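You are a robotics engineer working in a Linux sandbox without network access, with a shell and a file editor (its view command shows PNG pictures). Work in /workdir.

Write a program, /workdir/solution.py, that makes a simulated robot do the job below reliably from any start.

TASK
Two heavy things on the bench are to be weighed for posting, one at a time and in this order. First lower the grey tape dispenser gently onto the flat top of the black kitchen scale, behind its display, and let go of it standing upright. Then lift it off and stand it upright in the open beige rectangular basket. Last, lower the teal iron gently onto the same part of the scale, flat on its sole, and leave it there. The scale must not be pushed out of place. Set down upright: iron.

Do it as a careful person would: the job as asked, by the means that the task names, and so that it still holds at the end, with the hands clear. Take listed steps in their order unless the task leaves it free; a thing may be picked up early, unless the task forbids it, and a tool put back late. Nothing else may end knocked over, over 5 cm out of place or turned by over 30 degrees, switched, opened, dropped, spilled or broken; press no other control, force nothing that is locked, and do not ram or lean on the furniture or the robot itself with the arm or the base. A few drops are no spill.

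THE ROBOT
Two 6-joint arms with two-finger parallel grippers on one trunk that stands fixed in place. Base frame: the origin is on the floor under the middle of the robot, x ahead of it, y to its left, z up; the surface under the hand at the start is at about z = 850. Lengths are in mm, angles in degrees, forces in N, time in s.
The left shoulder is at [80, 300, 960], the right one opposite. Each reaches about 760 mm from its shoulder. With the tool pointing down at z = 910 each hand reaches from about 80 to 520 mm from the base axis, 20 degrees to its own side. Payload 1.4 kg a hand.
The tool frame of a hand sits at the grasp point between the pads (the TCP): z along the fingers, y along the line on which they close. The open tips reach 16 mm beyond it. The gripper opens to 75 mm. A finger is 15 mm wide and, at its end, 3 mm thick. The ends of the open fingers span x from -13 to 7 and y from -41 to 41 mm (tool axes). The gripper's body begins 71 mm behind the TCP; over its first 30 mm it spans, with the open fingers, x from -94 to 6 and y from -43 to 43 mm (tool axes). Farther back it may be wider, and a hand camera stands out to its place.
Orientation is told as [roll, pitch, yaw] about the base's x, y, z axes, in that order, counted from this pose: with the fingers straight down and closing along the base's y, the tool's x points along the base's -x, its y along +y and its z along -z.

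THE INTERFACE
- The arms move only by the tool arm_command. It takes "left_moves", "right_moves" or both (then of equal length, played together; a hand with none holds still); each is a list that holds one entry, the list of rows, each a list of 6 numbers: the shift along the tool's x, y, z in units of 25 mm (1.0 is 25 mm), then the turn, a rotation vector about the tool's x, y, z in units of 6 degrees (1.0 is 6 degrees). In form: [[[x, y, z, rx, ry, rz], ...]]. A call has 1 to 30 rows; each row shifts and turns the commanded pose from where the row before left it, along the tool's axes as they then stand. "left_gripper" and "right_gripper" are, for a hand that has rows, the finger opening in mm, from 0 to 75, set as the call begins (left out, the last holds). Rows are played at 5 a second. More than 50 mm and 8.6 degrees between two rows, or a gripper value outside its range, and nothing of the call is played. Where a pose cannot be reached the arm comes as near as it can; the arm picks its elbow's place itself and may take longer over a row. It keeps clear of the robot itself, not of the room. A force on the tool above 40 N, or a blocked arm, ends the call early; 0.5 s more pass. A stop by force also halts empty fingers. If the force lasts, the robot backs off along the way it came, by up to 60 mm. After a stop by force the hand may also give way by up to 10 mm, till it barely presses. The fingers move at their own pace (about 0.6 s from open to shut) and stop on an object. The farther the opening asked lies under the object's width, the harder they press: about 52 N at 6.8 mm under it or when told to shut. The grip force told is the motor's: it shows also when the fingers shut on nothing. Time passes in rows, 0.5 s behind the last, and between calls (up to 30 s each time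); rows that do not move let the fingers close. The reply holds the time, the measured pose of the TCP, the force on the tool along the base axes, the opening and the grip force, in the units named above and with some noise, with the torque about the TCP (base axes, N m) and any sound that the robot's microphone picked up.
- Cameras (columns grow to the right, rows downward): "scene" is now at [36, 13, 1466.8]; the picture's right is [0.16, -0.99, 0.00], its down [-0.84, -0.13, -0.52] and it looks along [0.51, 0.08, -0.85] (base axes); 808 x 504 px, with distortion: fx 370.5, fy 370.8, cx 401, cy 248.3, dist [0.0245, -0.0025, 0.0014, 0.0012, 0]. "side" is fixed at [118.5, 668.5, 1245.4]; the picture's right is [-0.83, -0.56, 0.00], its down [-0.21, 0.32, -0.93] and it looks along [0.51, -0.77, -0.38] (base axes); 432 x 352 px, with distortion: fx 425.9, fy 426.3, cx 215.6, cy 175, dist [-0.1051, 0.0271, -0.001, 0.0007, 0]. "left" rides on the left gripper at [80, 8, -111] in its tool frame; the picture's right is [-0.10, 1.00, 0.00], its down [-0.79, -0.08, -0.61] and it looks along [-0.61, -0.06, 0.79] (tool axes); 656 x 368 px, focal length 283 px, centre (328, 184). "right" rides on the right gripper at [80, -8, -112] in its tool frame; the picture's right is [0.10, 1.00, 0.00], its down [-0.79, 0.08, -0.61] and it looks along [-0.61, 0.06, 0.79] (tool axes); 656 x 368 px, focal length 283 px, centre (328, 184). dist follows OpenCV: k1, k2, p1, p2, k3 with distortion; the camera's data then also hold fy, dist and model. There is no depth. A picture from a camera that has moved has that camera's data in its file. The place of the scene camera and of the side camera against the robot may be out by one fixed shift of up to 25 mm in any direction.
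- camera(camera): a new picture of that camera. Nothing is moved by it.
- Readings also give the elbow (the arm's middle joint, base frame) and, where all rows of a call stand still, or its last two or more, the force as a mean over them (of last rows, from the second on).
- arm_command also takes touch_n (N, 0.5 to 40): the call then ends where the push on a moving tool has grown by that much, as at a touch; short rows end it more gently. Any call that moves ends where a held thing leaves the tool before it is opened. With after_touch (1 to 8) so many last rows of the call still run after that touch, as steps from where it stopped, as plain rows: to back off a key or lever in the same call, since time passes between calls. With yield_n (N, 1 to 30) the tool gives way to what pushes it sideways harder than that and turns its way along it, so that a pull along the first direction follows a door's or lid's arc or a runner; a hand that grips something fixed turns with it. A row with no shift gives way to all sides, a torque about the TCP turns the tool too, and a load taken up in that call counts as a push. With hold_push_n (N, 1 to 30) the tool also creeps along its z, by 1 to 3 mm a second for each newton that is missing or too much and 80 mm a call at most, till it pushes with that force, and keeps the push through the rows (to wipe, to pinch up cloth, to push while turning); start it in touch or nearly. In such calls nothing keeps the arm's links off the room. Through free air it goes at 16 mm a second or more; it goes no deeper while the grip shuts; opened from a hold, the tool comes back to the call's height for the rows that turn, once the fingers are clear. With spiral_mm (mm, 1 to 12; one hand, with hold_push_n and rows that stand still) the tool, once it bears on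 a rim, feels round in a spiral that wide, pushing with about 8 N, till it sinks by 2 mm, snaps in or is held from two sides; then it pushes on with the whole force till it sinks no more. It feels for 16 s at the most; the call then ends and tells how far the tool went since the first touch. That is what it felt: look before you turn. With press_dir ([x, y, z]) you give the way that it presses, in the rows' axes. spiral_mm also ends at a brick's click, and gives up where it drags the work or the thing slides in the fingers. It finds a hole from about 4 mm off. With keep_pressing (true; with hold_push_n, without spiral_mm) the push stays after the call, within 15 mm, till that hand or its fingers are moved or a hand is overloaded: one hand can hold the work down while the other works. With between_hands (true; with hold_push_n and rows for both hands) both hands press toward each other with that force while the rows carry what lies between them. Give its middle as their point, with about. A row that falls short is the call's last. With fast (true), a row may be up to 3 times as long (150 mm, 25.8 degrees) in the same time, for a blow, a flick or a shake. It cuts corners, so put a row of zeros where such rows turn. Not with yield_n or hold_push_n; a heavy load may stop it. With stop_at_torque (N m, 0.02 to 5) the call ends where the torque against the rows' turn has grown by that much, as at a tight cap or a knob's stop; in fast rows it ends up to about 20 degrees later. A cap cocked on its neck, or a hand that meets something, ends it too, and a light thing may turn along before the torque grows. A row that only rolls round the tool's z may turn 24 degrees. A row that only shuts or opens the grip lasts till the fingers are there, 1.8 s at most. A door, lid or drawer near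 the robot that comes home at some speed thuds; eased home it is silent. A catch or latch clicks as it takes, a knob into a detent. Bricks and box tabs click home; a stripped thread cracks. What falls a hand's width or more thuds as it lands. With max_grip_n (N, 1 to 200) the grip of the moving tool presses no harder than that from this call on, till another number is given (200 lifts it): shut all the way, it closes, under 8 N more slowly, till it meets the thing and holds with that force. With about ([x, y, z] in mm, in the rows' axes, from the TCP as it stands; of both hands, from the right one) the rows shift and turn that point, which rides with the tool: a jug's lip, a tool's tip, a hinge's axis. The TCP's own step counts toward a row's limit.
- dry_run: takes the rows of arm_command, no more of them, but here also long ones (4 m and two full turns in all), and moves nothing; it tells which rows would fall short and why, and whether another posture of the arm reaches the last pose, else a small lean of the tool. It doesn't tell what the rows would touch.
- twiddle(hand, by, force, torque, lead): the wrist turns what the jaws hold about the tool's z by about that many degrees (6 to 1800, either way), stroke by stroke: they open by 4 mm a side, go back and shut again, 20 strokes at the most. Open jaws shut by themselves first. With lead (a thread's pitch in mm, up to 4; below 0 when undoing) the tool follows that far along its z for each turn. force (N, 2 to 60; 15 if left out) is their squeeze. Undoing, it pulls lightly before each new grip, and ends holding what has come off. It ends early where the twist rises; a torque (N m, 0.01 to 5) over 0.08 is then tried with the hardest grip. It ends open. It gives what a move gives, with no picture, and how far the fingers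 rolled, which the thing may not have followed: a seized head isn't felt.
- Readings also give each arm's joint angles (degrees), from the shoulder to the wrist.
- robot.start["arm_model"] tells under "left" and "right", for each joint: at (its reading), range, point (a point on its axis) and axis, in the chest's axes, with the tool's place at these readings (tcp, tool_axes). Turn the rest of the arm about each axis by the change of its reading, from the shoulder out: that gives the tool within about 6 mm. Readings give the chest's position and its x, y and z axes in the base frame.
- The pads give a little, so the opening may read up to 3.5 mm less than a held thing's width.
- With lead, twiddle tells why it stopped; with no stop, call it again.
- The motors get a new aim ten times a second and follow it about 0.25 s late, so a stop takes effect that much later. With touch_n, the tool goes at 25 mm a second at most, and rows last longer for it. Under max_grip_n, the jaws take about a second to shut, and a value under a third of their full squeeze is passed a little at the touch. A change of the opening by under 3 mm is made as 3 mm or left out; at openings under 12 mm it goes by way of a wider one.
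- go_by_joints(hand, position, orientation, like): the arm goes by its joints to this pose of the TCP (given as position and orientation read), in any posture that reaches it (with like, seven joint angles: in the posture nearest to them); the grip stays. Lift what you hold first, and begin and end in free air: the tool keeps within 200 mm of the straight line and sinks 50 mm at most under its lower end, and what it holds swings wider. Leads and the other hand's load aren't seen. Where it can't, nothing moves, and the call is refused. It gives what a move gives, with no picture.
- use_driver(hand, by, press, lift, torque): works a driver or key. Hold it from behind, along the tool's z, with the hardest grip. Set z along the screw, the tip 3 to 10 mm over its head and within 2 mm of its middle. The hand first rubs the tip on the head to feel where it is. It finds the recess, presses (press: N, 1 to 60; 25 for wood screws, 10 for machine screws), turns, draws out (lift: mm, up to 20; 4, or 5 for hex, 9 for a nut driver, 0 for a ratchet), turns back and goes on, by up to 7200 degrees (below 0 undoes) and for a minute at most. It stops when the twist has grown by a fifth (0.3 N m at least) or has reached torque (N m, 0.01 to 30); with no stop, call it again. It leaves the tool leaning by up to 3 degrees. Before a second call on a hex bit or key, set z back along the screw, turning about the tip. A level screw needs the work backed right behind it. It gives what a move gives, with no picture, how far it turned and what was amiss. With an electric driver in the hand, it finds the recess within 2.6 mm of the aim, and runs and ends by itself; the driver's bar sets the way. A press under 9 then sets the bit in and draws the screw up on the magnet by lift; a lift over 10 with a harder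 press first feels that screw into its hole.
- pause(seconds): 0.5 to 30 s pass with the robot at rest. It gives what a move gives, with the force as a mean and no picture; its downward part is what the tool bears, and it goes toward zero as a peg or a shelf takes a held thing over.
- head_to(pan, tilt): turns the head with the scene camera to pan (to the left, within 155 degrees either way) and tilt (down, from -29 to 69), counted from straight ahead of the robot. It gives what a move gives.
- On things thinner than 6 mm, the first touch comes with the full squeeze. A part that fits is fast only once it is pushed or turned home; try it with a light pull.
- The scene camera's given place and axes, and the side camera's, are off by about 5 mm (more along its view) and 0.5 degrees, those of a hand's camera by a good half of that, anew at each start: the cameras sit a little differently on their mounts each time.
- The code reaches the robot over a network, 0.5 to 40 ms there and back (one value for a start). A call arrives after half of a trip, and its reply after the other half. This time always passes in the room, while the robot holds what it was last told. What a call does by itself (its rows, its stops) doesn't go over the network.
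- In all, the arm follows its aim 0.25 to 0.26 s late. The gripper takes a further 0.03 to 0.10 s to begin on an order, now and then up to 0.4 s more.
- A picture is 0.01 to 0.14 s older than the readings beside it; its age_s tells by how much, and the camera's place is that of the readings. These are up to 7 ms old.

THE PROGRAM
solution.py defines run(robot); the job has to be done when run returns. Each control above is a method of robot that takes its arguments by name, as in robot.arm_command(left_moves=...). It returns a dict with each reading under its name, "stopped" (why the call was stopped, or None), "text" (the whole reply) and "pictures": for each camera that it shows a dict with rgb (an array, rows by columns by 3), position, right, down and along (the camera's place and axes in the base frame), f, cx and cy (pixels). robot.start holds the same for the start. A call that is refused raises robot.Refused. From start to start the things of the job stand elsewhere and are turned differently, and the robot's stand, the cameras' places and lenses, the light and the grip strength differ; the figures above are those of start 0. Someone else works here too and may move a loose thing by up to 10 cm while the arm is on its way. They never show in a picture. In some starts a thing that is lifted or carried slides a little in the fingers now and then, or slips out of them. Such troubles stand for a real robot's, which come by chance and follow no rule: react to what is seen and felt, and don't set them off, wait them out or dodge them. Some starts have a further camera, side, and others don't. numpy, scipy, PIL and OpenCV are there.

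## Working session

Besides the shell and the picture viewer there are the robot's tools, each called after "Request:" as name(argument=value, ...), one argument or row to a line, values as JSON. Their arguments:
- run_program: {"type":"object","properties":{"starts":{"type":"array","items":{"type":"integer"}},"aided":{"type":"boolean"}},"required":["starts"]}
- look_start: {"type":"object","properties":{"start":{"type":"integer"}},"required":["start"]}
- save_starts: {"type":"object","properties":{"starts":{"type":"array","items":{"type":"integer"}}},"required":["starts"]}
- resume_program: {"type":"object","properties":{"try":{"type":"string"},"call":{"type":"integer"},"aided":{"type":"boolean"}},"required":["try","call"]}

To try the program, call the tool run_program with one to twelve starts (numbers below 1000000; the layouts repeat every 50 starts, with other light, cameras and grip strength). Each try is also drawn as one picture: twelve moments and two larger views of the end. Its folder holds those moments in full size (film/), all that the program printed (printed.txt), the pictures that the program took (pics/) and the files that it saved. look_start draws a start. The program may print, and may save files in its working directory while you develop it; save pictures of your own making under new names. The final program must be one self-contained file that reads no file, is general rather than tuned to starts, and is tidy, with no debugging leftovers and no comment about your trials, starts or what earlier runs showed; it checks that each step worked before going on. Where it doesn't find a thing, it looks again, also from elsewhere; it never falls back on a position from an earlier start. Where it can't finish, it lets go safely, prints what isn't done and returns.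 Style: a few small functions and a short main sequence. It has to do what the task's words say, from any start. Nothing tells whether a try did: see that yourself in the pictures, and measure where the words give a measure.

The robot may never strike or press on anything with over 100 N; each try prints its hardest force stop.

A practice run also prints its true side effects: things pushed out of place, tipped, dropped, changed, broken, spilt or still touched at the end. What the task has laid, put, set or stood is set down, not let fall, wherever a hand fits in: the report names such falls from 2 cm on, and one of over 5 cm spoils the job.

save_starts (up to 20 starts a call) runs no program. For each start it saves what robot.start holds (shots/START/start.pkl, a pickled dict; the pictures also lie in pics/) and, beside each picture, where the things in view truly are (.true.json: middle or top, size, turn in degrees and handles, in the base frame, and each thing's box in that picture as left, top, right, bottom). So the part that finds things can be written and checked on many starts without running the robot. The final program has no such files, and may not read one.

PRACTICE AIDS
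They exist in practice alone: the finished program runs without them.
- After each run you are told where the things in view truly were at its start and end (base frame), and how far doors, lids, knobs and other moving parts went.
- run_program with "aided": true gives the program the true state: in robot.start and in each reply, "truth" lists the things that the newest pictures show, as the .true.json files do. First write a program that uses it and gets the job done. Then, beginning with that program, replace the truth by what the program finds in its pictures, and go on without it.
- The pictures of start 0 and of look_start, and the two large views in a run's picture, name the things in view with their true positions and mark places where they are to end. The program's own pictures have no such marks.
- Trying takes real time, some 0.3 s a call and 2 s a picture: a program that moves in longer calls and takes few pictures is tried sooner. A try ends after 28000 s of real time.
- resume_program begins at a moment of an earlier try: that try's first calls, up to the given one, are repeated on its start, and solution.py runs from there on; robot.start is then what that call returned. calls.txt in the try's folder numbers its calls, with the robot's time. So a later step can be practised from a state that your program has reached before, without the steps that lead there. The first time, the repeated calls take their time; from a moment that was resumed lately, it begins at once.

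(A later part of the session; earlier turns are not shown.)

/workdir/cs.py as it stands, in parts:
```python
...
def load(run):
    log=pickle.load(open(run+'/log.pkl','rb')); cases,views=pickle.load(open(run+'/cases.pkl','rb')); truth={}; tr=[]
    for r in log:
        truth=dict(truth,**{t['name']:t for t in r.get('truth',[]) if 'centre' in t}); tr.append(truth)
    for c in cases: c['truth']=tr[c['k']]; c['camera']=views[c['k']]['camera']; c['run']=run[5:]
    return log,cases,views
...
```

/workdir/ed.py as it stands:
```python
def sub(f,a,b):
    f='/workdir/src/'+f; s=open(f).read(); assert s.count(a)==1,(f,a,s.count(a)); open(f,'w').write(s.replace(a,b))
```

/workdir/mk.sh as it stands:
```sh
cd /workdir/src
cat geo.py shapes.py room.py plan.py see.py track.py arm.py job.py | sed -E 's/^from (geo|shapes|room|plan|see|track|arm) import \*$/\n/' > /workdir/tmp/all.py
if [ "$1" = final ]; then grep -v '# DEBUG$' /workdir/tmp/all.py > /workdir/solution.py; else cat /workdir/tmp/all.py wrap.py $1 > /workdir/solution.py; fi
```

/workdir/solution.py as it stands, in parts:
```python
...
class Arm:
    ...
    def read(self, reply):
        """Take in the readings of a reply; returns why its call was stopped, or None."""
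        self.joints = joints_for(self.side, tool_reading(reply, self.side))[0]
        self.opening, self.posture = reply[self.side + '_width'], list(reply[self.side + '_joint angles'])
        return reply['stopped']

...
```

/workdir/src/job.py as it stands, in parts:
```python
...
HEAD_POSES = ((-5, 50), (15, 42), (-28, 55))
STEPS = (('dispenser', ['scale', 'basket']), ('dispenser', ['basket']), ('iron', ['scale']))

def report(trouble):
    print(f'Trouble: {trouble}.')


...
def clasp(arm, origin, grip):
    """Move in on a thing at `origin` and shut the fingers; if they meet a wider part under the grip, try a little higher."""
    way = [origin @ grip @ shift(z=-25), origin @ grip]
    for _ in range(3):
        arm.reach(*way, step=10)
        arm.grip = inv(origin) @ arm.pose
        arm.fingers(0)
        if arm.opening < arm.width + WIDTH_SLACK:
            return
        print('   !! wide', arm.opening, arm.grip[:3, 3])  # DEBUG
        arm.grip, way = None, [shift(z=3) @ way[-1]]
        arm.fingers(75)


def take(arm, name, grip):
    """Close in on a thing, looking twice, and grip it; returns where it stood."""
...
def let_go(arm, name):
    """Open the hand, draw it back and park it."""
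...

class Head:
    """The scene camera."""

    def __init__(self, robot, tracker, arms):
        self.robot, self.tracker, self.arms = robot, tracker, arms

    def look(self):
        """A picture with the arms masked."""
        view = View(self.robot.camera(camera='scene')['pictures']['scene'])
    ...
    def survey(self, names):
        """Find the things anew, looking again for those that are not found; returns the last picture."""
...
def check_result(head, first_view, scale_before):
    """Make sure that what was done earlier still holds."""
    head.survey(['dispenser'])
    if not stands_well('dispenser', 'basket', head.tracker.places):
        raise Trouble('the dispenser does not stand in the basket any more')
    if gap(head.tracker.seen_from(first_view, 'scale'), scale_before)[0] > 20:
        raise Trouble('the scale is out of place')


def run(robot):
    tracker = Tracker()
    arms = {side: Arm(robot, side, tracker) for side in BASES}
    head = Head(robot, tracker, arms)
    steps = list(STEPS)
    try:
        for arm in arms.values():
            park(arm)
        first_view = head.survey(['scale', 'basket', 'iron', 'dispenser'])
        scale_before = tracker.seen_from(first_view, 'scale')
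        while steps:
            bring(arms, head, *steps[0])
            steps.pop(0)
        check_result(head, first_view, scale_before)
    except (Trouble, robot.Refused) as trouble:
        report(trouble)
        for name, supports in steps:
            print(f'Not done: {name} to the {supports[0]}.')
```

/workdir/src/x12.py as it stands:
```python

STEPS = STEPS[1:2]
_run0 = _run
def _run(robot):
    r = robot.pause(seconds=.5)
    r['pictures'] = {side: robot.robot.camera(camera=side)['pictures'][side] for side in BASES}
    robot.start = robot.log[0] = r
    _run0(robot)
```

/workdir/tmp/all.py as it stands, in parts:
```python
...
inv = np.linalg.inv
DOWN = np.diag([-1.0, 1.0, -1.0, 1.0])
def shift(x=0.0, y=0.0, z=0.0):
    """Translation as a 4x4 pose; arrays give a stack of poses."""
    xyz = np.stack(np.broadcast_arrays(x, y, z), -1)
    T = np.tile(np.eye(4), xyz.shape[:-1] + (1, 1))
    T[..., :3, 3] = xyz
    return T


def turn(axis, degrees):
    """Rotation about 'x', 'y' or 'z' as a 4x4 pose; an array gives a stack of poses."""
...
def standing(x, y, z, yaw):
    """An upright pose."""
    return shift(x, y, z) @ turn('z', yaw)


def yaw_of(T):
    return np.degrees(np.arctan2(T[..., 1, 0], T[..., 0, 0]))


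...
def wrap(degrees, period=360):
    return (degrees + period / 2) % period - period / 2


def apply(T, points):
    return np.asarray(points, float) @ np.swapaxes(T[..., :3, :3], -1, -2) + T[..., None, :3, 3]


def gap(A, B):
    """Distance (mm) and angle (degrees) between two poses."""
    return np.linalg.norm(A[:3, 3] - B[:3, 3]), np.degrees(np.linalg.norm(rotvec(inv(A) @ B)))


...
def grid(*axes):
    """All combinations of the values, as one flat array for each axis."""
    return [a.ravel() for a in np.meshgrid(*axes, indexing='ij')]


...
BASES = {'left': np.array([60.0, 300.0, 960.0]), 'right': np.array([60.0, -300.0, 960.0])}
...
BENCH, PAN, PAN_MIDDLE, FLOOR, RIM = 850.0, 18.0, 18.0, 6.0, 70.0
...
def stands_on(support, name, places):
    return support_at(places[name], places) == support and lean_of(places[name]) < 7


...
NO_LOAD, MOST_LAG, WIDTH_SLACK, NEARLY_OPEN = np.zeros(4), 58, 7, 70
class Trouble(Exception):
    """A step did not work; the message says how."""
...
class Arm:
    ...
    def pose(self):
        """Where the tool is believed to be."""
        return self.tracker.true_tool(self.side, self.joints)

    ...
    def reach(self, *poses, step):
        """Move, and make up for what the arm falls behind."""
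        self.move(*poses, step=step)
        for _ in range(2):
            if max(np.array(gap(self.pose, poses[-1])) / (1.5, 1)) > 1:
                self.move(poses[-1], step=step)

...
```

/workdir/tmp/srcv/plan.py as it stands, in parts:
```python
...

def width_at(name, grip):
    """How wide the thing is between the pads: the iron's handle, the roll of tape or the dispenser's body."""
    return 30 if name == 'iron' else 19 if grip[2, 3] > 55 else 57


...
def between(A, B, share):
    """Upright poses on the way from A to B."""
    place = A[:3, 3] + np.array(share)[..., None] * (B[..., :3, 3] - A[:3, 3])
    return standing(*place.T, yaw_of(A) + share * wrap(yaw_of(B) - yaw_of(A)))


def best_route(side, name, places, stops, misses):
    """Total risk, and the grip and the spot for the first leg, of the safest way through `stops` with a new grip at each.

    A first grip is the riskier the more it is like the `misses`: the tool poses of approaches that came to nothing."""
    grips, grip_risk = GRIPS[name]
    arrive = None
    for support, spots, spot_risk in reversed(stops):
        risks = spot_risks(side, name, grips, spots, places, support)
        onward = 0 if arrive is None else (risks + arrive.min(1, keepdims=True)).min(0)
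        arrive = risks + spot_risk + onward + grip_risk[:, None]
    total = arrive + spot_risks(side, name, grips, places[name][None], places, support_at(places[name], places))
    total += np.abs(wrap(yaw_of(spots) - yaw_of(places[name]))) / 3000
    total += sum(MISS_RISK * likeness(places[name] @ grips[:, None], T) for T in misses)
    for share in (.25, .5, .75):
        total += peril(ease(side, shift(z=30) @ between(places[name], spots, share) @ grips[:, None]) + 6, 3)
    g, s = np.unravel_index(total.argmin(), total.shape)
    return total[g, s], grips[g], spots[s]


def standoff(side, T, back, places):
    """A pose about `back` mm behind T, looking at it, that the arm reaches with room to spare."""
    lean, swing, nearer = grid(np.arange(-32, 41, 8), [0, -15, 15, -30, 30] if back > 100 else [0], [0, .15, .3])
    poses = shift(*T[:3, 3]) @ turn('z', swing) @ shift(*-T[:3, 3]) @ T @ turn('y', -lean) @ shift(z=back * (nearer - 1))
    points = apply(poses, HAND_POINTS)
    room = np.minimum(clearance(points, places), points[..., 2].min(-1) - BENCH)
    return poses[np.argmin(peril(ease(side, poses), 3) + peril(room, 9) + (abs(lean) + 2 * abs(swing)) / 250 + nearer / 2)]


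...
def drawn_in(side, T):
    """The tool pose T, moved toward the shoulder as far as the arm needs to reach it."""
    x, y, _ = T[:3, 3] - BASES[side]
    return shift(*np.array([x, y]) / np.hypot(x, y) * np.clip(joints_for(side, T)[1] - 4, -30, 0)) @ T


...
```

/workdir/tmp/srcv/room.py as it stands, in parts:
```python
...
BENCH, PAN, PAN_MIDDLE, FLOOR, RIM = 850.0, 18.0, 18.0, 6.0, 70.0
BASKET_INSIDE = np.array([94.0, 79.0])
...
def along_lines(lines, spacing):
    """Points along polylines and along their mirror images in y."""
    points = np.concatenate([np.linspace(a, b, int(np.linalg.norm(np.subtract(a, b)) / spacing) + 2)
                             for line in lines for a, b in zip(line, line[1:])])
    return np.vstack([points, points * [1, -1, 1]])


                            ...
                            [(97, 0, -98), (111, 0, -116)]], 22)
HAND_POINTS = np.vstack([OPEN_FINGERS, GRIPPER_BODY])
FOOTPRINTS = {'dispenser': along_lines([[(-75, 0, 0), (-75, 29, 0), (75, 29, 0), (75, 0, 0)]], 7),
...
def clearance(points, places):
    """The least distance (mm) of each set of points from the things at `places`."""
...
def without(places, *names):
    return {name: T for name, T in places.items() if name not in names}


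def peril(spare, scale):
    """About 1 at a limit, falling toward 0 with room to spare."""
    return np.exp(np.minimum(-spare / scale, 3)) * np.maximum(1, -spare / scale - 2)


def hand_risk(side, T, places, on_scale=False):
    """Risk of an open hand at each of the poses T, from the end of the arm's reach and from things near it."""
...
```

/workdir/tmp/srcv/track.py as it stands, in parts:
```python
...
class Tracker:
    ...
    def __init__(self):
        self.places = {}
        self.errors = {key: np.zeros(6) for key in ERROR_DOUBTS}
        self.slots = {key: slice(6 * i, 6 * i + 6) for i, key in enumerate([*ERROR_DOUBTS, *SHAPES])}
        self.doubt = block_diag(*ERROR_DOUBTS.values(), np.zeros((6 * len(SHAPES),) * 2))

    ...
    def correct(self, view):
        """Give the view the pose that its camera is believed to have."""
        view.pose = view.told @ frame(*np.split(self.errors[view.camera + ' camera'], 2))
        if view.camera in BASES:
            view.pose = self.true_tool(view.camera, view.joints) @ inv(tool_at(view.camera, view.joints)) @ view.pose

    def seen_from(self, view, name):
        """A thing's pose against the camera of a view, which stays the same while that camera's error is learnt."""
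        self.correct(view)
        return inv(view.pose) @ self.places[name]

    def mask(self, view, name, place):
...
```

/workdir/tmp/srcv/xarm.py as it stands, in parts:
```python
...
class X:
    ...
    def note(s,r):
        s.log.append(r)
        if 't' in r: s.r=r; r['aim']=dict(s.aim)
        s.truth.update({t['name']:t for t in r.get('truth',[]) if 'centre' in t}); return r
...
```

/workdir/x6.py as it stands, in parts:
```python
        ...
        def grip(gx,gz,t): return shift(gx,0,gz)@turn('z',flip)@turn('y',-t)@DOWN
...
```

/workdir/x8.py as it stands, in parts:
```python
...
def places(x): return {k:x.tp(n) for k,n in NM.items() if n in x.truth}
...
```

View /workdir/tmp/m.png

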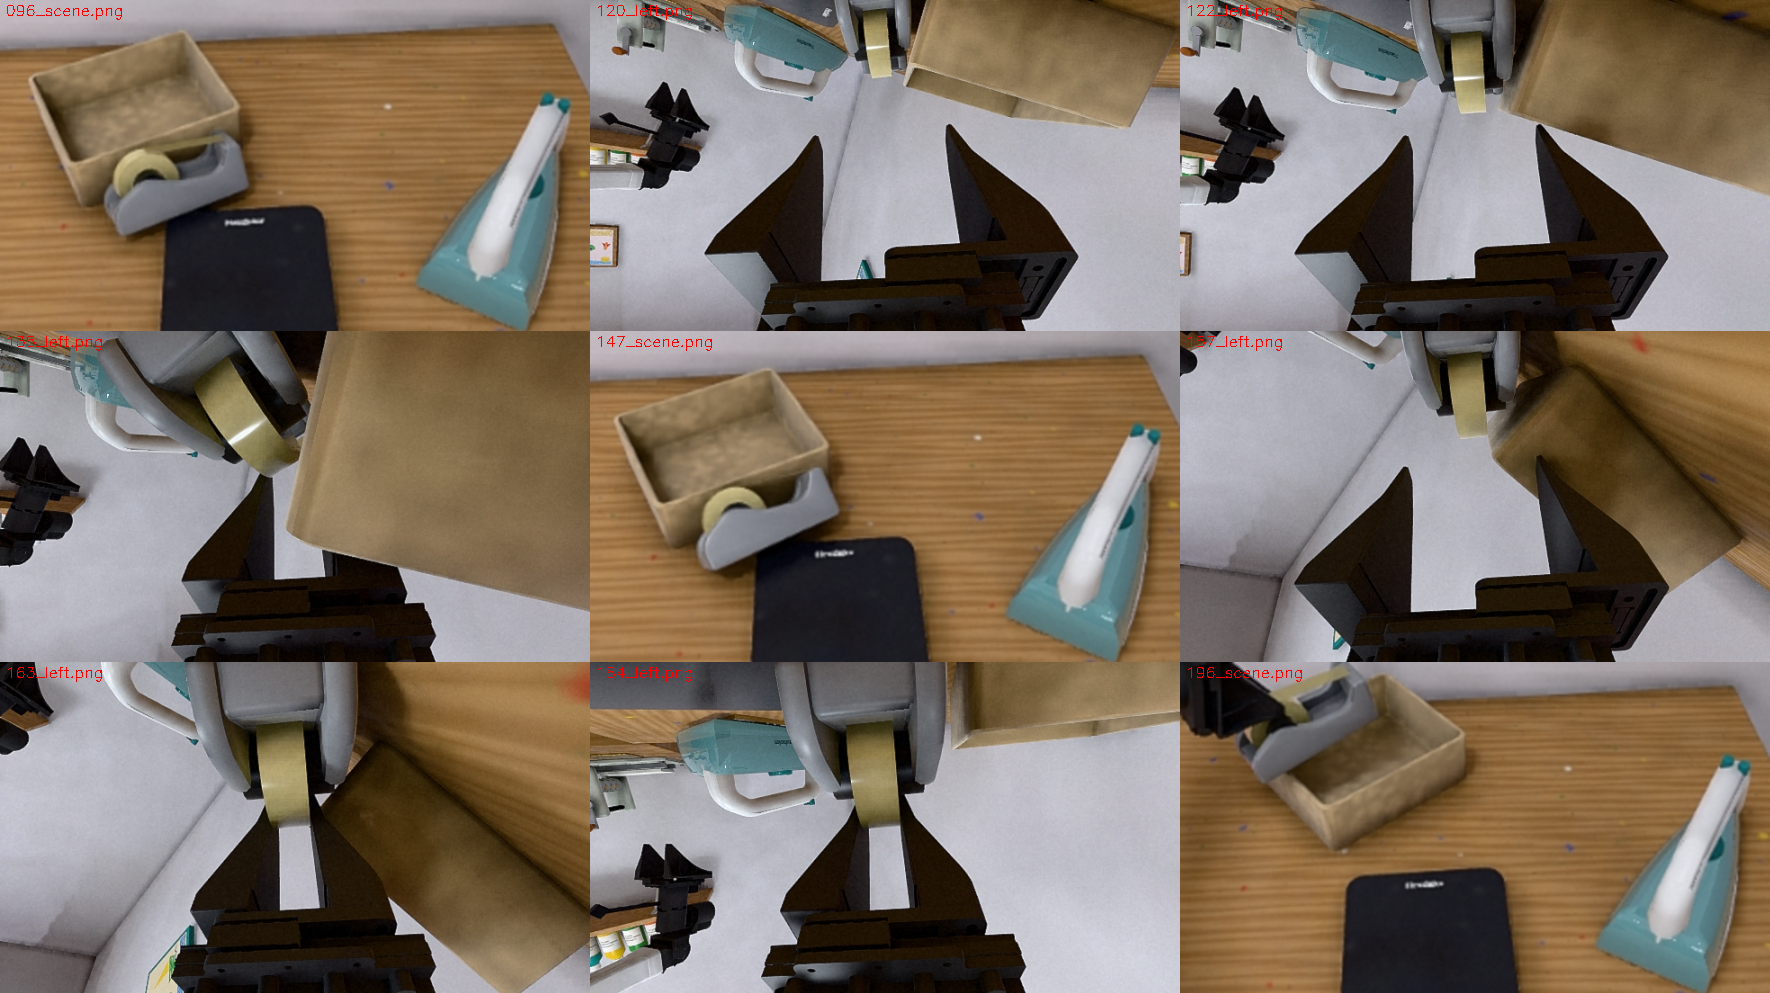

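```bash
cd /workdir && cat runs/0[4-6]*/out.txt | grep ' held ' | sed -E 's/.*held (\w+).* (w[0-9]+) .*/\1 \2/' | sort | uniq -c; grep -h wide runs/0[4-6]*/out.txt; ls runs/0[4-6]*/log.pkl | wc -l; cat ed.py; ls *.py
```

```text
      1    !! 144.9 stopped in row 10 (right hand): the held thing left the tool; the commanded pose is now the measured one []
      1    !! 194.4 stopped (right hand): the held thing left the tool; the commanded pose is now the measured one []
      1    !! 194.9 stopped (left hand): the held thing left the tool; the commanded pose is now the measured one []
      1    !! 227.6 stopped (right hand): the held thing left the tool; the commanded pose is now the measured one []
      1    !! 250.9 stopped (left hand): the held thing left the tool; the commanded pose is now the measured one []
      1    !! 266.5 stopped (right hand): the held thing left the tool; the commanded pose is now the measured one []
      1    !! 276.5 stopped (right hand): the held thing left the tool; the commanded pose is now the measured one []
      1    !! 392.6 stopped (right hand): the held thing left the tool; the commanded pose is now the measured one []
      1    !! 45.8 stopped in row 9 (left hand): the held thing left the tool; the commanded pose is now the measured one []
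      1    !! 51.5 stopped in row 14 (left hand): the held thing left the tool; the commanded pose is now the measured one []
      1    !! 84.6 stopped in row 9 (left hand): the held thing left the tool; the commanded pose is now the measured one []
      1 Trouble: stopped in row 14 (left hand): the held thing left the tool; the commanded pose is now the measured one.
      1 Trouble: stopped in row 9 (left hand): the held thing left the tool; the commanded pose is now the measured one.
     10 Trouble: the held thing left the tool.
     86 dispenser w19
      1 dispenser w25
    173 dispenser w58
     27 iron w28
     81 iron w29
      1 iron w31
      3 iron w32
   !! wide 30.6 [34.  -0.2 66.2]
38
def sub(f,a,b):
    f='/workdir/src/'+f; s=open(f).read(); assert s.count(a)==1,(f,a,s.count(a)); open(f,'w').write(s.replace(a,b))
a1.py
a2.py
a3.py
a4.py
a5.py
a6.py
a7.py
a8.py
a9.py
b1.py
b2.py
b3.py
c1.py
c2.py
c3.py
c4.py
c5.py
calib.py
cs.py
cstat.py
d1.py
d2.py
d3.py
d4.py
d5.py
d6.py
d7.py
d8.py
data.py
e1.py
e2.py
e3.py
e4.py
e5.py
ed.py
f1.py
f2.py
f3.py
f4.py
f5.py
f6.py
f7.py
fin.py
fr.py
fr2.py
hc.py
kin.py
lag.py
lag2.py
lag3.py
lag4.py
lag5.py
lag6.py
lg.py
lj.py
lj2.py
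mkpairs.py
mkset.py
models.py
mont.py
ol.py
ol2.py
ol3.py
olv.py
p1.py
p2.py
q1.py
q2.py
q3.py
q4.py
q5.py
q6.py
q7.py
q8.py
rp.py
showc.py
solution.py
t1.py
t2.py
t3.py
t4.py
t5.py
t6.py
tab.py
vis.py
vs.py
vw.py
x1.py
x2.py
x3.py
x4.py
x5.py
x6.py
x7.py
x8.py
xlib.py
```

```bash
cd /workdir && cat > tmp/bshift.py <<'E'
import sys,glob,pickle
sys.path.insert(0,'src')
from dev import *
for run in sorted(glob.glob('runs/0[4-6]*/log.pkl')):
    log=pickle.load(open(run,'rb'))
    notes=[n for r in log for n in r.get('notes',[]) if n[0]=='survey' and 'basket' in n[1] and n[2] is not None]
    if len(notes)<2: continue
    # basket against the scale, which is what the program can compare
    rel=[inv(n[1]['scale'])@n[1]['basket'] for n in notes if 'scale' in n[1]]
    ab=[n[1]['basket'] for n in notes]
    d=[(np.linalg.norm((T-ab[0])[:2,3]), abs(wrap(yaw_of(T)-yaw_of(ab[0]),180))) for T in ab]
    print(run.split('/')[1], ' '.join(f'{a:.0f}/{b:.0f}' for a,b in d))
E
python tmp/bshift.py
```

```text
040_start57 0/0 8/0 8/0 9/1 13/0 13/0
040_start61 0/0 25/0 25/0 26/0 26/0
040_start63 0/0 15/0 13/1 14/1 14/1
040_start65 0/0 19/0 21/1 21/0 18/0 18/0
040_start67 0/0 7/0 4/0 1/0 1/0
041_start100 0/0 27/0 28/0 27/0 27/0
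041_start101 0/0 12/0 10/0 13/0 13/0
041_start102 0/0 10/0 11/0 15/0 15/0
041_start103 0/0 4/0 6/0 8/0 8/0 9/0 9/0
041_start104 0/0 19/0 21/0 21/0 22/0 22/0
041_start105 0/0 21/0 23/0 23/0 23/0
041_start106 0/0 26/0 25/0 25/0 25/0
041_start107 0/0 10/0 13/1 13/0 13/0
041_start108 0/0 4/0 4/1 2/1 2/1
041_start109 0/0 10/0 8/1 4/1 3/1 3/1
042_start103 0/0 4/0 9/0 9/0 11/0 11/0
042_start110 0/0 13/0 13/0 9/0 9/0
042_start111 0/0 16/0 17/1 16/0 19/0 19/0
042_start112 0/0 9/0 8/0 9/0 8/0 7/0 7/0
042_start113 0/0 12/1 15/1 14/1 14/1
042_start114 0/0 8/0 15/1 15/1 14/0 14/0
042_start115 0/0 10/0 13/0 14/1 13/1 13/1 13/1
042_start116 0/0 9/1 14/0 12/0 11/1 11/1 12/1 12/1
042_start117 0/0 18/0 16/0 17/0 16/0 16/0
042_start118 0/0 16/0 15/0 16/0 18/0 18/0
042_start119 0/0 9/0 13/0 13/1 13/0 13/0
044_start23 0/0 20/0 22/0 39/0 42/0 42/0
044_start25 0/0 13/0 15/0 15/0 15/0
049_start123 0/0 11/1 13/0 14/0 13/0 40/1 39/1 39/1 40/1 40/1
049_start165 0/0 15/0 15/0 16/0 16/0 16/0
049_start166 0/0 8/0 9/0 14/1 15/1
049_start173 0/0 4/0 7/0 35/1 35/1 35/1
049_start73 0/0 15/0 16/0 18/0 22/0 33/1 33/1
049_start78 0/0 10/0 13/0 12/1 12/1
063_start968236 0/0 1/0 1/0 2/0 2/0 2/0 2/0 2/0 3/0 3/0 3/0
064_start968236 0/0 1/0 2/0 9/0 12/1 13/0 14/0 14/0 14/0 14/0
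067_start213808 0/0 16/0 15/1 78/12 82/13 83/13
```

```bash
cd /workdir && cp -r src old/src_ctx12a && python - <<'E'
from ed import sub
sub('job.py',"if arm.opening < arm.width + WIDTH_SLACK:","if arm.opening < arm.width + WIDTH_SLACK / 2:")
sub('room.py',"HAND_POINTS = np.vstack","BETWEEN_PADS = along_lines([[(7, 0, 16), (7, 30, 16)]], 5)\nHAND_POINTS = np.vstack")
sub('plan.py','''    total += np.abs(wrap(''','''    total += peril(clearance(apply(places[name] @ grips[:, None], BETWEEN_PADS), without(places, name, 'scale')) + 3, 3)
    total += np.abs(wrap(''')
sub('plan.py','''def width_at(name, grip):
    """How wide the thing is between the pads: the iron's handle, the roll of tape or the dispenser's body."""
    return 30 if name == 'iron' else 19 if grip[2, 3] > 55 else 57
''','''def width_at(name, grip):
    """How wide the thing is between the pads: the iron's handle, the basket's wall, the roll of tape or the dispenser's body."""
    return {'iron': 30, 'basket': 6, 'dispenser': 19 if grip[2, 3] > 55 else 57}[name]
''')
sub('plan.py','''def standoff(''','''def best_pinch(places, home):
    """The arm and the grip on a wall of the basket with which it is most safely slid to the pose `home`."""
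    wall, along, flip, tilt = grid(range(4), np.arange(-60, 61, 10), [0, 180], np.arange(0, 66, 5))
    grips = turn('z', 90 * wall) @ shift(along, BASKET_INSIDE[1 - wall % 2] + 3, RIM - 8) @ turn('z', flip) @ turn('y', -tilt) @ DOWN
    risks = {side: hand_risk(side, places['basket'] @ grips, places) + np.abs(along) / 600
             + hand_risk(side, home @ grips, without(places, 'basket', 'dispenser')) for side in BASES}
    side = min(risks, key=lambda side: risks[side].min())
    print('PINCH', side, risks[side].min().round(2), [a[risks[side].argmin()] for a in (wall, along, flip, tilt)])  # DEBUG
    return side, grips[risks[side].argmin()]


def standoff(''')
E
grep -n "def check_result" -A40 src/job.py | head -5
```

```text
287:def check_result(head, first_view, scale_before):
288-    """Make sure that what was done earlier still holds."""
289-    head.survey(['dispenser'])
290-    if not stands_well('dispenser', 'basket', head.tracker.places):
291-        raise Trouble('the dispenser does not stand in the basket any more')
```

```bash
cd /workdir && python - <<'E'
from ed import sub
sub('track.py','''    def seen_from(self, view, name):
        """A thing's pose against the camera of a view, which stays the same while that camera's error is learnt."""
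        self.correct(view)
        return inv(view.pose) @ self.places[name]
''','''    def remember(self, view):
        """Keep the things' poses against the camera of a view, which stay the same while that camera's error is learnt."""
        self.correct(view)
        self.first_view, self.first_poses = view, {name: inv(view.pose) @ T for name, T in self.places.items()}

    def home(self, name):
        """Where the scale or the basket stood on the bench at first; a half turn makes no difference."""
        self.correct(self.first_view)
        eye, T = self.first_view.pose[:3, 3], self.first_view.pose @ self.first_poses[name]
        yaw = yaw_of(self.places[name])
        return standing(*eye + (T[:3, 3] - eye) * (BENCH - eye[2]) / (T[2, 3] - eye[2]), yaw + wrap(yaw_of(T) - yaw, 180))

    def strayed(self, name, mm, degrees):
        return max(np.array(gap(self.places[name], self.home(name))) / (mm, degrees)) > 1
''')
sub('track.py',"        self.places = {}\n","        self.places, self.first_view, self.first_poses = {}, None, {}\n")
sub('job.py','''class Head:''','''def restore_basket(arms, head):
    """If the basket has been pushed out of place, pinch one of its walls and slide it back."""
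    tracker = head.tracker
    for _ in range(3):
        print('   strayed', np.round(gap(tracker.places['basket'], tracker.home('basket'))), np.round(gap(tracker.places['scale'], tracker.home('scale'))))  # DEBUG
        if not tracker.strayed('basket', *BASKET_LEEWAY):
            return
        side, grip = best_pinch(tracker.places, tracker.home('basket'))
        try:
            take(arms[side], 'basket', grip)
            arms[side].reach(tracker.home('basket') @ arms[side].grip, step=6)
            note('slid', tracker, arms[side], goal=tracker.home('basket') @ arms[side].grip)  # DEBUG
        except Trouble as trouble:
            report(trouble)
        finally:
            let_go(arms[side], 'basket')
        head.survey(['basket', 'dispenser'])


class Head:''')
sub('job.py','''def check_result(head, first_view, scale_before):''','''def check_result(head):''')
sub('job.py','''    if gap(head.tracker.seen_from(first_view, 'scale'), scale_before)[0] > 20:
        raise Trouble('the scale is out of place')
''','''    for name, leeway in (('scale', SCALE_LEEWAY), ('basket', BASKET_LEEWAY)):
        if head.tracker.strayed(name, *leeway):
            raise Trouble(f'the {name} is out of place')
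''')
sub('job.py','''        first_view = head.survey(['scale', 'basket', 'iron', 'dispenser'])
        scale_before = tracker.seen_from(first_view, 'scale')
''','''        tracker.remember(head.survey(['scale', 'basket', 'iron', 'dispenser']))
''')
sub('job.py','''            steps.pop(0)
        check_result(head, first_view, scale_before)''','''            steps.pop(0)
            restore_basket(arms, head)
        check_result(head)''')
sub('job.py',"STEPS = (","SCALE_LEEWAY, BASKET_LEEWAY = (20, 10), (42, 24)  # mm and degrees\nSTEPS = (")
E
grep -n "seen_from" -r src/*.py; cat > tmp/hometest.py <<'E'
import sys,glob,pickle
sys.path.insert(0,'src')
from dev import *
# best pinch offline: at the end of step 2, with the basket pushed in various ways
import itertools
for run in sorted(glob.glob('runs/04[1249]*/log.pkl')):
    log=pickle.load(open(run,'rb'))
    notes=[n for r in log for n in r.get('notes',[]) if n[0]=='survey' and len(n[1])==4 and stands_on('basket','dispenser',n[1])]
    if not notes: continue
    P=notes[0][1]; home=P['basket']; print(run.split('/')[1], home[:2,3], round(wrap(yaw_of(home),180)))
    for dx,dy,a in ((0,-60,12),(45,-30,-10),(0,60,0)):
        D=shift(dx,dy)@shift(*home[:3,3])@turn('z',a)@shift(*-home[:3,3])
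        Q=dict(P,basket=D@home,dispenser=D@P['dispenser']); best_pinch(Q,home)
E
python tmp/hometest.py | paste - - - - | sed 's/np.int64//g; s/PINCH//g'
```

```text
041_start100 [720.4 162. ] 5	 left 0.32 [(0), (-60), (0), (45)]	 left 0.33 [(0), (-60), (0), (55)]	 left 0.32 [(2), (60), (180), (55)]
041_start101 [798.1  82.8] 14	 left 86.09 [(2), (-60), (0), (65)]	 left 71.31 [(2), (-60), (0), (65)]	 left 36.61 [(2), (-20), (0), (65)]
041_start102 [721.1 172.7] 78	 left 0.01 [(3), (0), (0), (60)]	 left 0.36 [(1), (50), (180), (50)]	 left 0.01 [(3), (0), (0), (60)]
041_start103 [687.3 159.1] -13	 left 0.29 [(0), (60), (180), (50)]	 left 0.29 [(0), (60), (180), (55)]	 left 0.29 [(0), (60), (180), (55)]
041_start104 [718.5 131.4] 32	 left 0.76 [(1), (60), (180), (50)]	 left 1.15 [(1), (60), (180), (55)]	 left 0.76 [(1), (60), (180), (50)]
041_start105 [676.6  86.3] -88	 right 0.1 [(3), (30), (180), (55)]	 right 0.45 [(3), (50), (180), (55)]	 left 0.22 [(3), (40), (180), (55)]
041_start106 [768.4 170. ] -75	 left 0.81 [(3), (-60), (0), (50)]	 left 1.22 [(3), (-60), (0), (60)]	 left 0.78 [(3), (-60), (0), (50)]
041_start107 [775.  183.6] 45	 left 1.83 [(1), (60), (180), (60)]	 left 1.9 [(1), (60), (180), (65)]	 left 1.83 [(1), (60), (180), (60)]
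041_start108 [715.4 109.8] -68	 left 0.38 [(0), (60), (180), (45)]	 left 0.51 [(3), (-50), (0), (55)]	 left 0.39 [(0), (60), (180), (50)]
041_start109 [714.8 113.9] -14	 left 0.17 [(2), (-60), (0), (45)]	 left 0.25 [(2), (-50), (0), (60)]	 left 0.17 [(2), (-60), (0), (45)]
042_start103 [685.9 159.9] -13	 left 0.46 [(2), (-10), (0), (45)]	 left 0.43 [(0), (60), (180), (60)]	 left 0.4 [(0), (50), (180), (35)]
042_start110 [698.   75.1] -2	 left 0.29 [(0), (-60), (0), (55)]	 left 0.29 [(0), (-60), (0), (55)]	 left 0.29 [(0), (-60), (0), (55)]
042_start111 [696.6 181.9] 0	 left 0.47 [(2), (60), (180), (55)]	 left 0.4 [(2), (60), (180), (50)]	 left 0.36 [(2), (40), (180), (45)]
042_start112 [717.6 -36.6] -62	 right 0.56 [(3), (-60), (0), (45)]	 right 0.36 [(1), (30), (180), (65)]	 right 0.34 [(1), (30), (180), (65)]
042_start113 [738.9 204.5] -10	 left 0.3 [(2), (60), (180), (55)]	 left 0.26 [(2), (60), (180), (50)]	 left 0.21 [(2), (60), (180), (45)]
042_start114 [685.6  42.9] -4	 left 0.16 [(0), (-50), (0), (50)]	 left 0.16 [(0), (-50), (0), (55)]	 left 0.15 [(0), (-60), (0), (40)]
042_start115 [746.8  89.1] 81	 left 0.45 [(3), (-50), (0), (55)]	 left 1.27 [(1), (60), (180), (65)]	 left 0.35 [(1), (30), (180), (65)]
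042_start116 [812.5  92.5] 39	 left 9.23 [(1), (60), (180), (60)]	 left 242.34 [(1), (60), (180), (65)]	 left 67.24 [(1), (30), (180), (65)]
042_start117 [758.7 114.9] -88	 left 0.08 [(3), (-20), (0), (60)]	 left 1.1 [(3), (-50), (0), (65)]	 left 0.06 [(3), (-10), (0), (60)]
042_start118 [756.1  46. ] -53	 right 1.79 [(1), (-60), (0), (60)]	 left 51.51 [(2), (60), (180), (65)]	 left 1.62 [(2), (60), (180), (55)]
042_start119 [712.5 160.5] -2	 left 0.22 [(0), (-60), (0), (45)]	 left 0.23 [(0), (-60), (0), (50)]	 left 0.22 [(0), (-60), (0), (45)]
044_start23 [797.7 124.2] 66	 left 6.18 [(3), (-60), (0), (65)]	 left 2.59 [(1), (60), (180), (65)]	 left 0.57 [(1), (50), (180), (60)]
044_start25 [707.4 195.8] -4	 left 0.31 [(0), (-60), (0), (50)]	 left 0.31 [(0), (-60), (0), (55)]	 left 0.31 [(0), (-60), (0), (50)]
049_start123 [796.5 119.6] 67	 left 4.01 [(3), (-60), (0), (65)]	 left 2.78 [(1), (60), (180), (65)]	 left 0.58 [(1), (50), (180), (60)]
049_start165 [745.6  90.3] 81	 left 0.6 [(3), (-60), (0), (50)]	 left 1.27 [(1), (60), (180), (65)]	 left 0.35 [(1), (30), (180), (65)]
049_start166 [813.4  97.7] 39	 left 6.7 [(1), (60), (180), (60)]	 left 246.24 [(1), (60), (180), (65)]	 left 62.38 [(1), (30), (180), (65)]
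049_start173 [793.1 118.4] 67	 left 1.92 [(3), (-60), (0), (65)]	 left 1.92 [(1), (60), (180), (65)]	 left 0.72 [(1), (50), (180), (60)]
049_start73 [815.4 114.6] 66	 left 119.11 [(3), (-60), (0), (65)]	 left 95.76 [(1), (60), (180), (65)]	 left 2.62 [(1), (60), (180), (65)]
049_start78 [771.9  76. ] -22	 left 0.42 [(2), (-60), (0), (60)]	 left 1.12 [(0), (60), (180), (65)]	 left 0.43 [(2), (-60), (0), (60)]
```

```bash
cd /workdir && python - <<'E'
from ed import sub
s=open('src/plan.py').read(); a=s.index('def best_pinch'); b=s.index('def standoff(')
s=s[:a]+'''def best_pinch(side, places, home):
    """The risk of sliding the basket toward the pose `home`, and the grip on one of its walls that makes it least."""
    wall, along, flip, tilt = grid(range(4), np.arange(-75, 76, 5), [0, 180], np.arange(0, 66, 5))
    rims = turn('z', 90 * wall) @ shift(along, BASKET_INSIDE[1 - wall % 2] + 3, RIM)
    grips = rims @ shift(z=-8) @ turn('z', flip) @ turn('y', -tilt) @ DOWN
    risks = hand_risk(side, places['basket'] @ grips, places) + np.abs(along) / 600
    risks += hand_risk(side, between(places['basket'], home, .7) @ grips, without(places, 'basket', 'dispenser'))
    print('PINCH', side, risks.min().round(2), [int(a[risks.argmin()]) for a in (wall, along, flip, tilt)])  # DEBUG
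    return risks.min(), grips[risks.argmin()]


'''+s[b:]
open('src/plan.py','w').write(s)
s=open('src/job.py').read(); a=s.index('def restore_basket'); b=s.index('class Head:')
s=s[:a]+'''def restore_basket(arms, head):
    """If the basket has been pushed out of place and a wall of it can safely be pinched, slide it back."""
    tracker = head.tracker
    for _ in range(3):
        print('   strayed', np.round(gap(tracker.places['basket'], tracker.home('basket'))), np.round(gap(tracker.places['scale'], tracker.home('scale'))))  # DEBUG
        if not tracker.strayed('basket', *BASKET_LEEWAY):
            return
        risk, grip, side = min(((*best_pinch(side, tracker.places, tracker.home('basket')), side) for side in arms),
                               key=lambda plan: plan[0])
        if risk > 3:
            return
        try:
            take(arms[side], 'basket', grip)
            arms[side].reach(drawn_in(side, tracker.home('basket') @ arms[side].grip), step=6)
            note('slid', tracker, arms[side], goal=tracker.home('basket') @ arms[side].grip)  # DEBUG
        except Trouble as trouble:
            report(trouble)
        finally:
            let_go(arms[side], 'basket')
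        head.survey(['basket', 'dispenser'])


'''+s[b:]
open('src/job.py','w').write(s)
E
sed -i "s/best_pinch(Q,home)/best_pinch('left',Q,home)/" tmp/hometest.py; time python tmp/hometest.py | paste - - - - | sed 's/np.int64//g; s/PINCH//g'; sh mk.sh x12.py; python -m py_compile solution.py
```

```text
041_start100 [720.4 162. ] 5	 left 0.26 [0, -65, 0, 45]	 left 0.29 [0, -65, 0, 50]	 left 0.25 [0, -70, 0, 35]
041_start101 [798.1  82.8] 14	 left 36.41 [2, -75, 0, 65]	 left 12.5 [2, -70, 0, 65]	 left 12.74 [2, -75, 0, 65]
041_start102 [721.1 172.7] 78	 left 0.01 [3, 0, 0, 55]	 left 0.36 [1, 50, 180, 50]	 left 0.01 [3, 0, 0, 60]
041_start103 [687.3 159.1] -13	 left 0.29 [0, 65, 180, 50]	 left 0.27 [0, 65, 180, 45]	 left 0.24 [0, 70, 180, 30]
041_start104 [718.5 131.4] 32	 left 0.76 [1, 60, 180, 50]	 left 0.69 [0, -75, 0, 50]	 left 0.61 [1, 65, 180, 35]
041_start105 [676.6  86.3] -88	 left 0.6 [1, -65, 0, 35]	 left 0.88 [3, 45, 180, 60]	 left 0.1 [3, 30, 180, 55]
041_start106 [768.4 170. ] -75	 left 0.81 [3, -60, 0, 50]	 left 1.23 [3, -60, 0, 60]	 left 0.78 [3, -60, 0, 50]
041_start107 [775.  183.6] 45	 left 1.24 [1, 65, 180, 50]	 left 1.38 [1, 70, 180, 65]	 left 1.16 [1, 65, 180, 45]
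041_start108 [715.4 109.8] -68	 left 0.33 [0, 65, 180, 45]	 left 0.45 [3, -55, 0, 50]	 left 0.24 [3, -55, 0, 35]
041_start109 [714.8 113.9] -14	 left 0.17 [2, -60, 0, 45]	 left 0.25 [2, -50, 0, 60]	 left 0.17 [2, -60, 0, 45]
042_start103 [685.9 159.9] -13	 left 0.34 [2, -75, 0, 30]	 left 0.34 [0, 70, 180, 40]	 left 0.34 [0, 75, 180, 30]
042_start110 [698.   75.1] -2	 left 0.24 [0, -65, 0, 45]	 left 0.29 [0, -55, 0, 55]	 left 0.24 [0, -65, 0, 40]
042_start111 [696.6 181.9] 0	 left 0.39 [0, -75, 0, 35]	 left 0.31 [2, 65, 180, 50]	 left 0.31 [2, 65, 180, 45]
042_start112 [717.6 -36.6] -62	 left 0.72 [0, 70, 180, 55]	 left 7.84 [3, -65, 0, 65]	 left 0.62 [0, 75, 180, 50]
042_start113 [738.9 204.5] -10	 left 0.25 [0, -65, 0, 45]	 left 0.24 [2, 55, 180, 55]	 left 0.21 [2, 60, 180, 45]
042_start114 [685.6  42.9] -4	 left 0.16 [0, -55, 0, 50]	 left 0.16 [0, -50, 0, 55]	 left 0.15 [0, -60, 0, 40]
042_start115 [746.8  89.1] 81	 left 0.45 [3, -50, 0, 55]	 left 1.2 [1, 55, 180, 65]	 left 0.23 [1, 35, 180, 60]
042_start116 [812.5  92.5] 39	 left 5.1 [1, 45, 180, 65]	 left 183.3 [1, 75, 180, 65]	 left 19.69 [1, 75, 180, 55]
042_start117 [758.7 114.9] -88	 left 0.08 [3, -20, 0, 60]	 left 0.89 [3, -45, 0, 65]	 left 0.06 [3, -5, 0, 60]
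042_start118 [756.1  46. ] -53	 left 0.93 [2, 75, 180, 55]	 left 5.02 [2, 75, 180, 65]	 left 0.69 [2, 75, 180, 50]
042_start119 [712.5 160.5] -2	 left 0.21 [0, -65, 0, 45]	 left 0.23 [0, -60, 0, 50]	 left 0.21 [0, -65, 0, 45]
044_start23 [797.7 124.2] 66	 left 1.38 [3, -70, 0, 65]	 left 1.43 [1, 70, 180, 65]	 left 0.57 [1, 50, 180, 60]
044_start25 [707.4 195.8] -4	 left 0.26 [0, -70, 0, 35]	 left 0.28 [2, 65, 180, 45]	 left 0.26 [0, -65, 0, 45]
049_start123 [796.5 119.6] 67	 left 1.38 [3, -70, 0, 65]	 left 1.44 [1, 70, 180, 65]	 left 0.57 [1, 50, 180, 60]
049_start165 [745.6  90.3] 81	 left 0.48 [3, -55, 0, 50]	 left 1.16 [1, 55, 180, 65]	 left 0.22 [1, 35, 180, 60]
049_start166 [813.4  97.7] 39	 left 3.64 [1, 45, 180, 65]	 left 188.31 [1, 75, 180, 65]	 left 19.64 [1, 75, 180, 55]
049_start173 [793.1 118.4] 67	 left 1.24 [3, -55, 0, 65]	 left 1.4 [1, 70, 180, 65]	 left 0.71 [1, 50, 180, 60]
049_start73 [815.4 114.6] 66	 left 2.39 [3, -75, 0, 65]	 left 7.93 [1, 75, 180, 65]	 left 1.28 [1, 70, 180, 60]
049_start78 [771.9  76. ] -22	 left 0.35 [2, -55, 0, 60]	 left 1.12 [0, 60, 180, 65]	 left 0.39 [2, -45, 0, 65]
real	0m3.259s
user	0m3.297s
sys	0m0.235s
```

Request:
resume_program(
  try="runs/065_start213808",
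  call=67,
  aided=true,
)

```text
start 213808: the program ran to its end; ended at 553 s after 233 calls; force stops 0; side effects: none; picture: runs/068_start213808/film.png
truly, at the start (base frame, mm): tape dispenser middle [435.0, 243.0, 886.0], turned 132.0 degrees; kitchen scale pan top [478.0, 0.0, 868.0], turned -90.0 degrees; scrap basket top [710.0, 120.0, 856.0], turned 113.0 degrees; iron middle [542.0, -292.0, 926.0], turned 146.0 degrees; felt square middle [442.0, 438.0, 851.0], its own corners [[350.0, 548.0, 851.0], [331.0, 352.0, 851.0], [528.0, 332.0, 852.0], [548.0, 528.0, 851.0]], 100% lying open; iron heat dial middle [530.0, -284.0, 929.0], turned to 0.0 degrees (shut 0.0, open 270.0); kitchen scale tare button middle [374.0, -55.0, 869.0], slid to -0.0 (shut 0.0, open 2.0); kitchen scale middle [460.0, 0.0, 859.0], turned -90.0 degrees; tailors chalk drawer middle [536.0, 47.0, 688.0], slid to 0.0 (shut 0.0, open 382.0); linen square middle [715.0, 436.0, 851.0], its own corners [[606.0, 533.0, 852.0], [615.0, 338.0, 851.0], [812.0, 346.0, 853.0], [803.0, 540.0, 853.0]], 100% lying open; scrap basket middle [710.0, 120.0, 885.0], turned 113.0 degrees
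truly, at the end (base frame, mm): tape dispenser middle [709.0, 118.0, 892.0], turned 136.0 degrees; kitchen scale pan top [478.0, 0.0, 868.0], turned -90.0 degrees; scrap basket top [711.0, 118.0, 856.0], turned 112.0 degrees; iron middle [542.0, -292.0, 926.0], turned 146.0 degrees; foil board middle [170.0, -650.0, 852.0], turned -180.0 degrees; embossing mill crank middle [50.0, -733.0, 1001.0], turned to 0.0 degrees (shut 0.0, open 1080.0); felt square middle [442.0, 438.0, 851.0], its own corners [[350.0, 548.0, 851.0], [331.0, 352.0, 851.0], [528.0, 332.0, 852.0], [548.0, 528.0, 851.0]], 100% lying open; drum carder crank middle [546.0, 720.0, 996.0], turned to 0.0 degrees (shut 0.0, open 360.0); embossing mill bed middle [150.0, -850.0, 885.0], slid to 0.0 (shut 0.0, open 200.0); iron heat dial middle [530.0, -284.0, 929.0], turned to 0.0 degrees (shut 0.0, open 270.0); embossing mill pattern roll middle [50.0, -850.0, 916.0], turned to 0.0 degrees (shut 0.0, open 360.0)
truly, parts that move: iron heat dial turns from 0 (shut) to 270 (open) degrees: 0 at the start, 0 to 0 on the way, 0 at the end; kitchen scale tare button slides from 0 (shut) to 2 (open) mm: -0 at the start, -0 to -0 on the way, -0 at the end; tailors chalk drawer slides from 0 (shut) to 382 (open) mm: 0 at the start, 0 to 0 on the way, 0 at the end; embossing mill crank turns from 0 (shut) to 1080 (open) degrees: 0 at the start, 0 to 0 on the way, 0 at the end; drum carder crank turns from 0 (shut) to 360 (open) degrees: 0 at the start, 0 to 0 on the way, 0 at the end; embossing mill bed slides from 0 (shut) to 200 (open) mm: 0 at the start, 0 to 0 on the way, 0 at the end; embossing mill pattern roll turns from 0 (shut) to 360 (open) degrees: 0 at the start, 0 to 0 on the way, 0 at the end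; drum carder drum turns from 0 (shut) to 360 (open) degrees: 0 at the start, 0 to 0 on the way, 0 at the end
```

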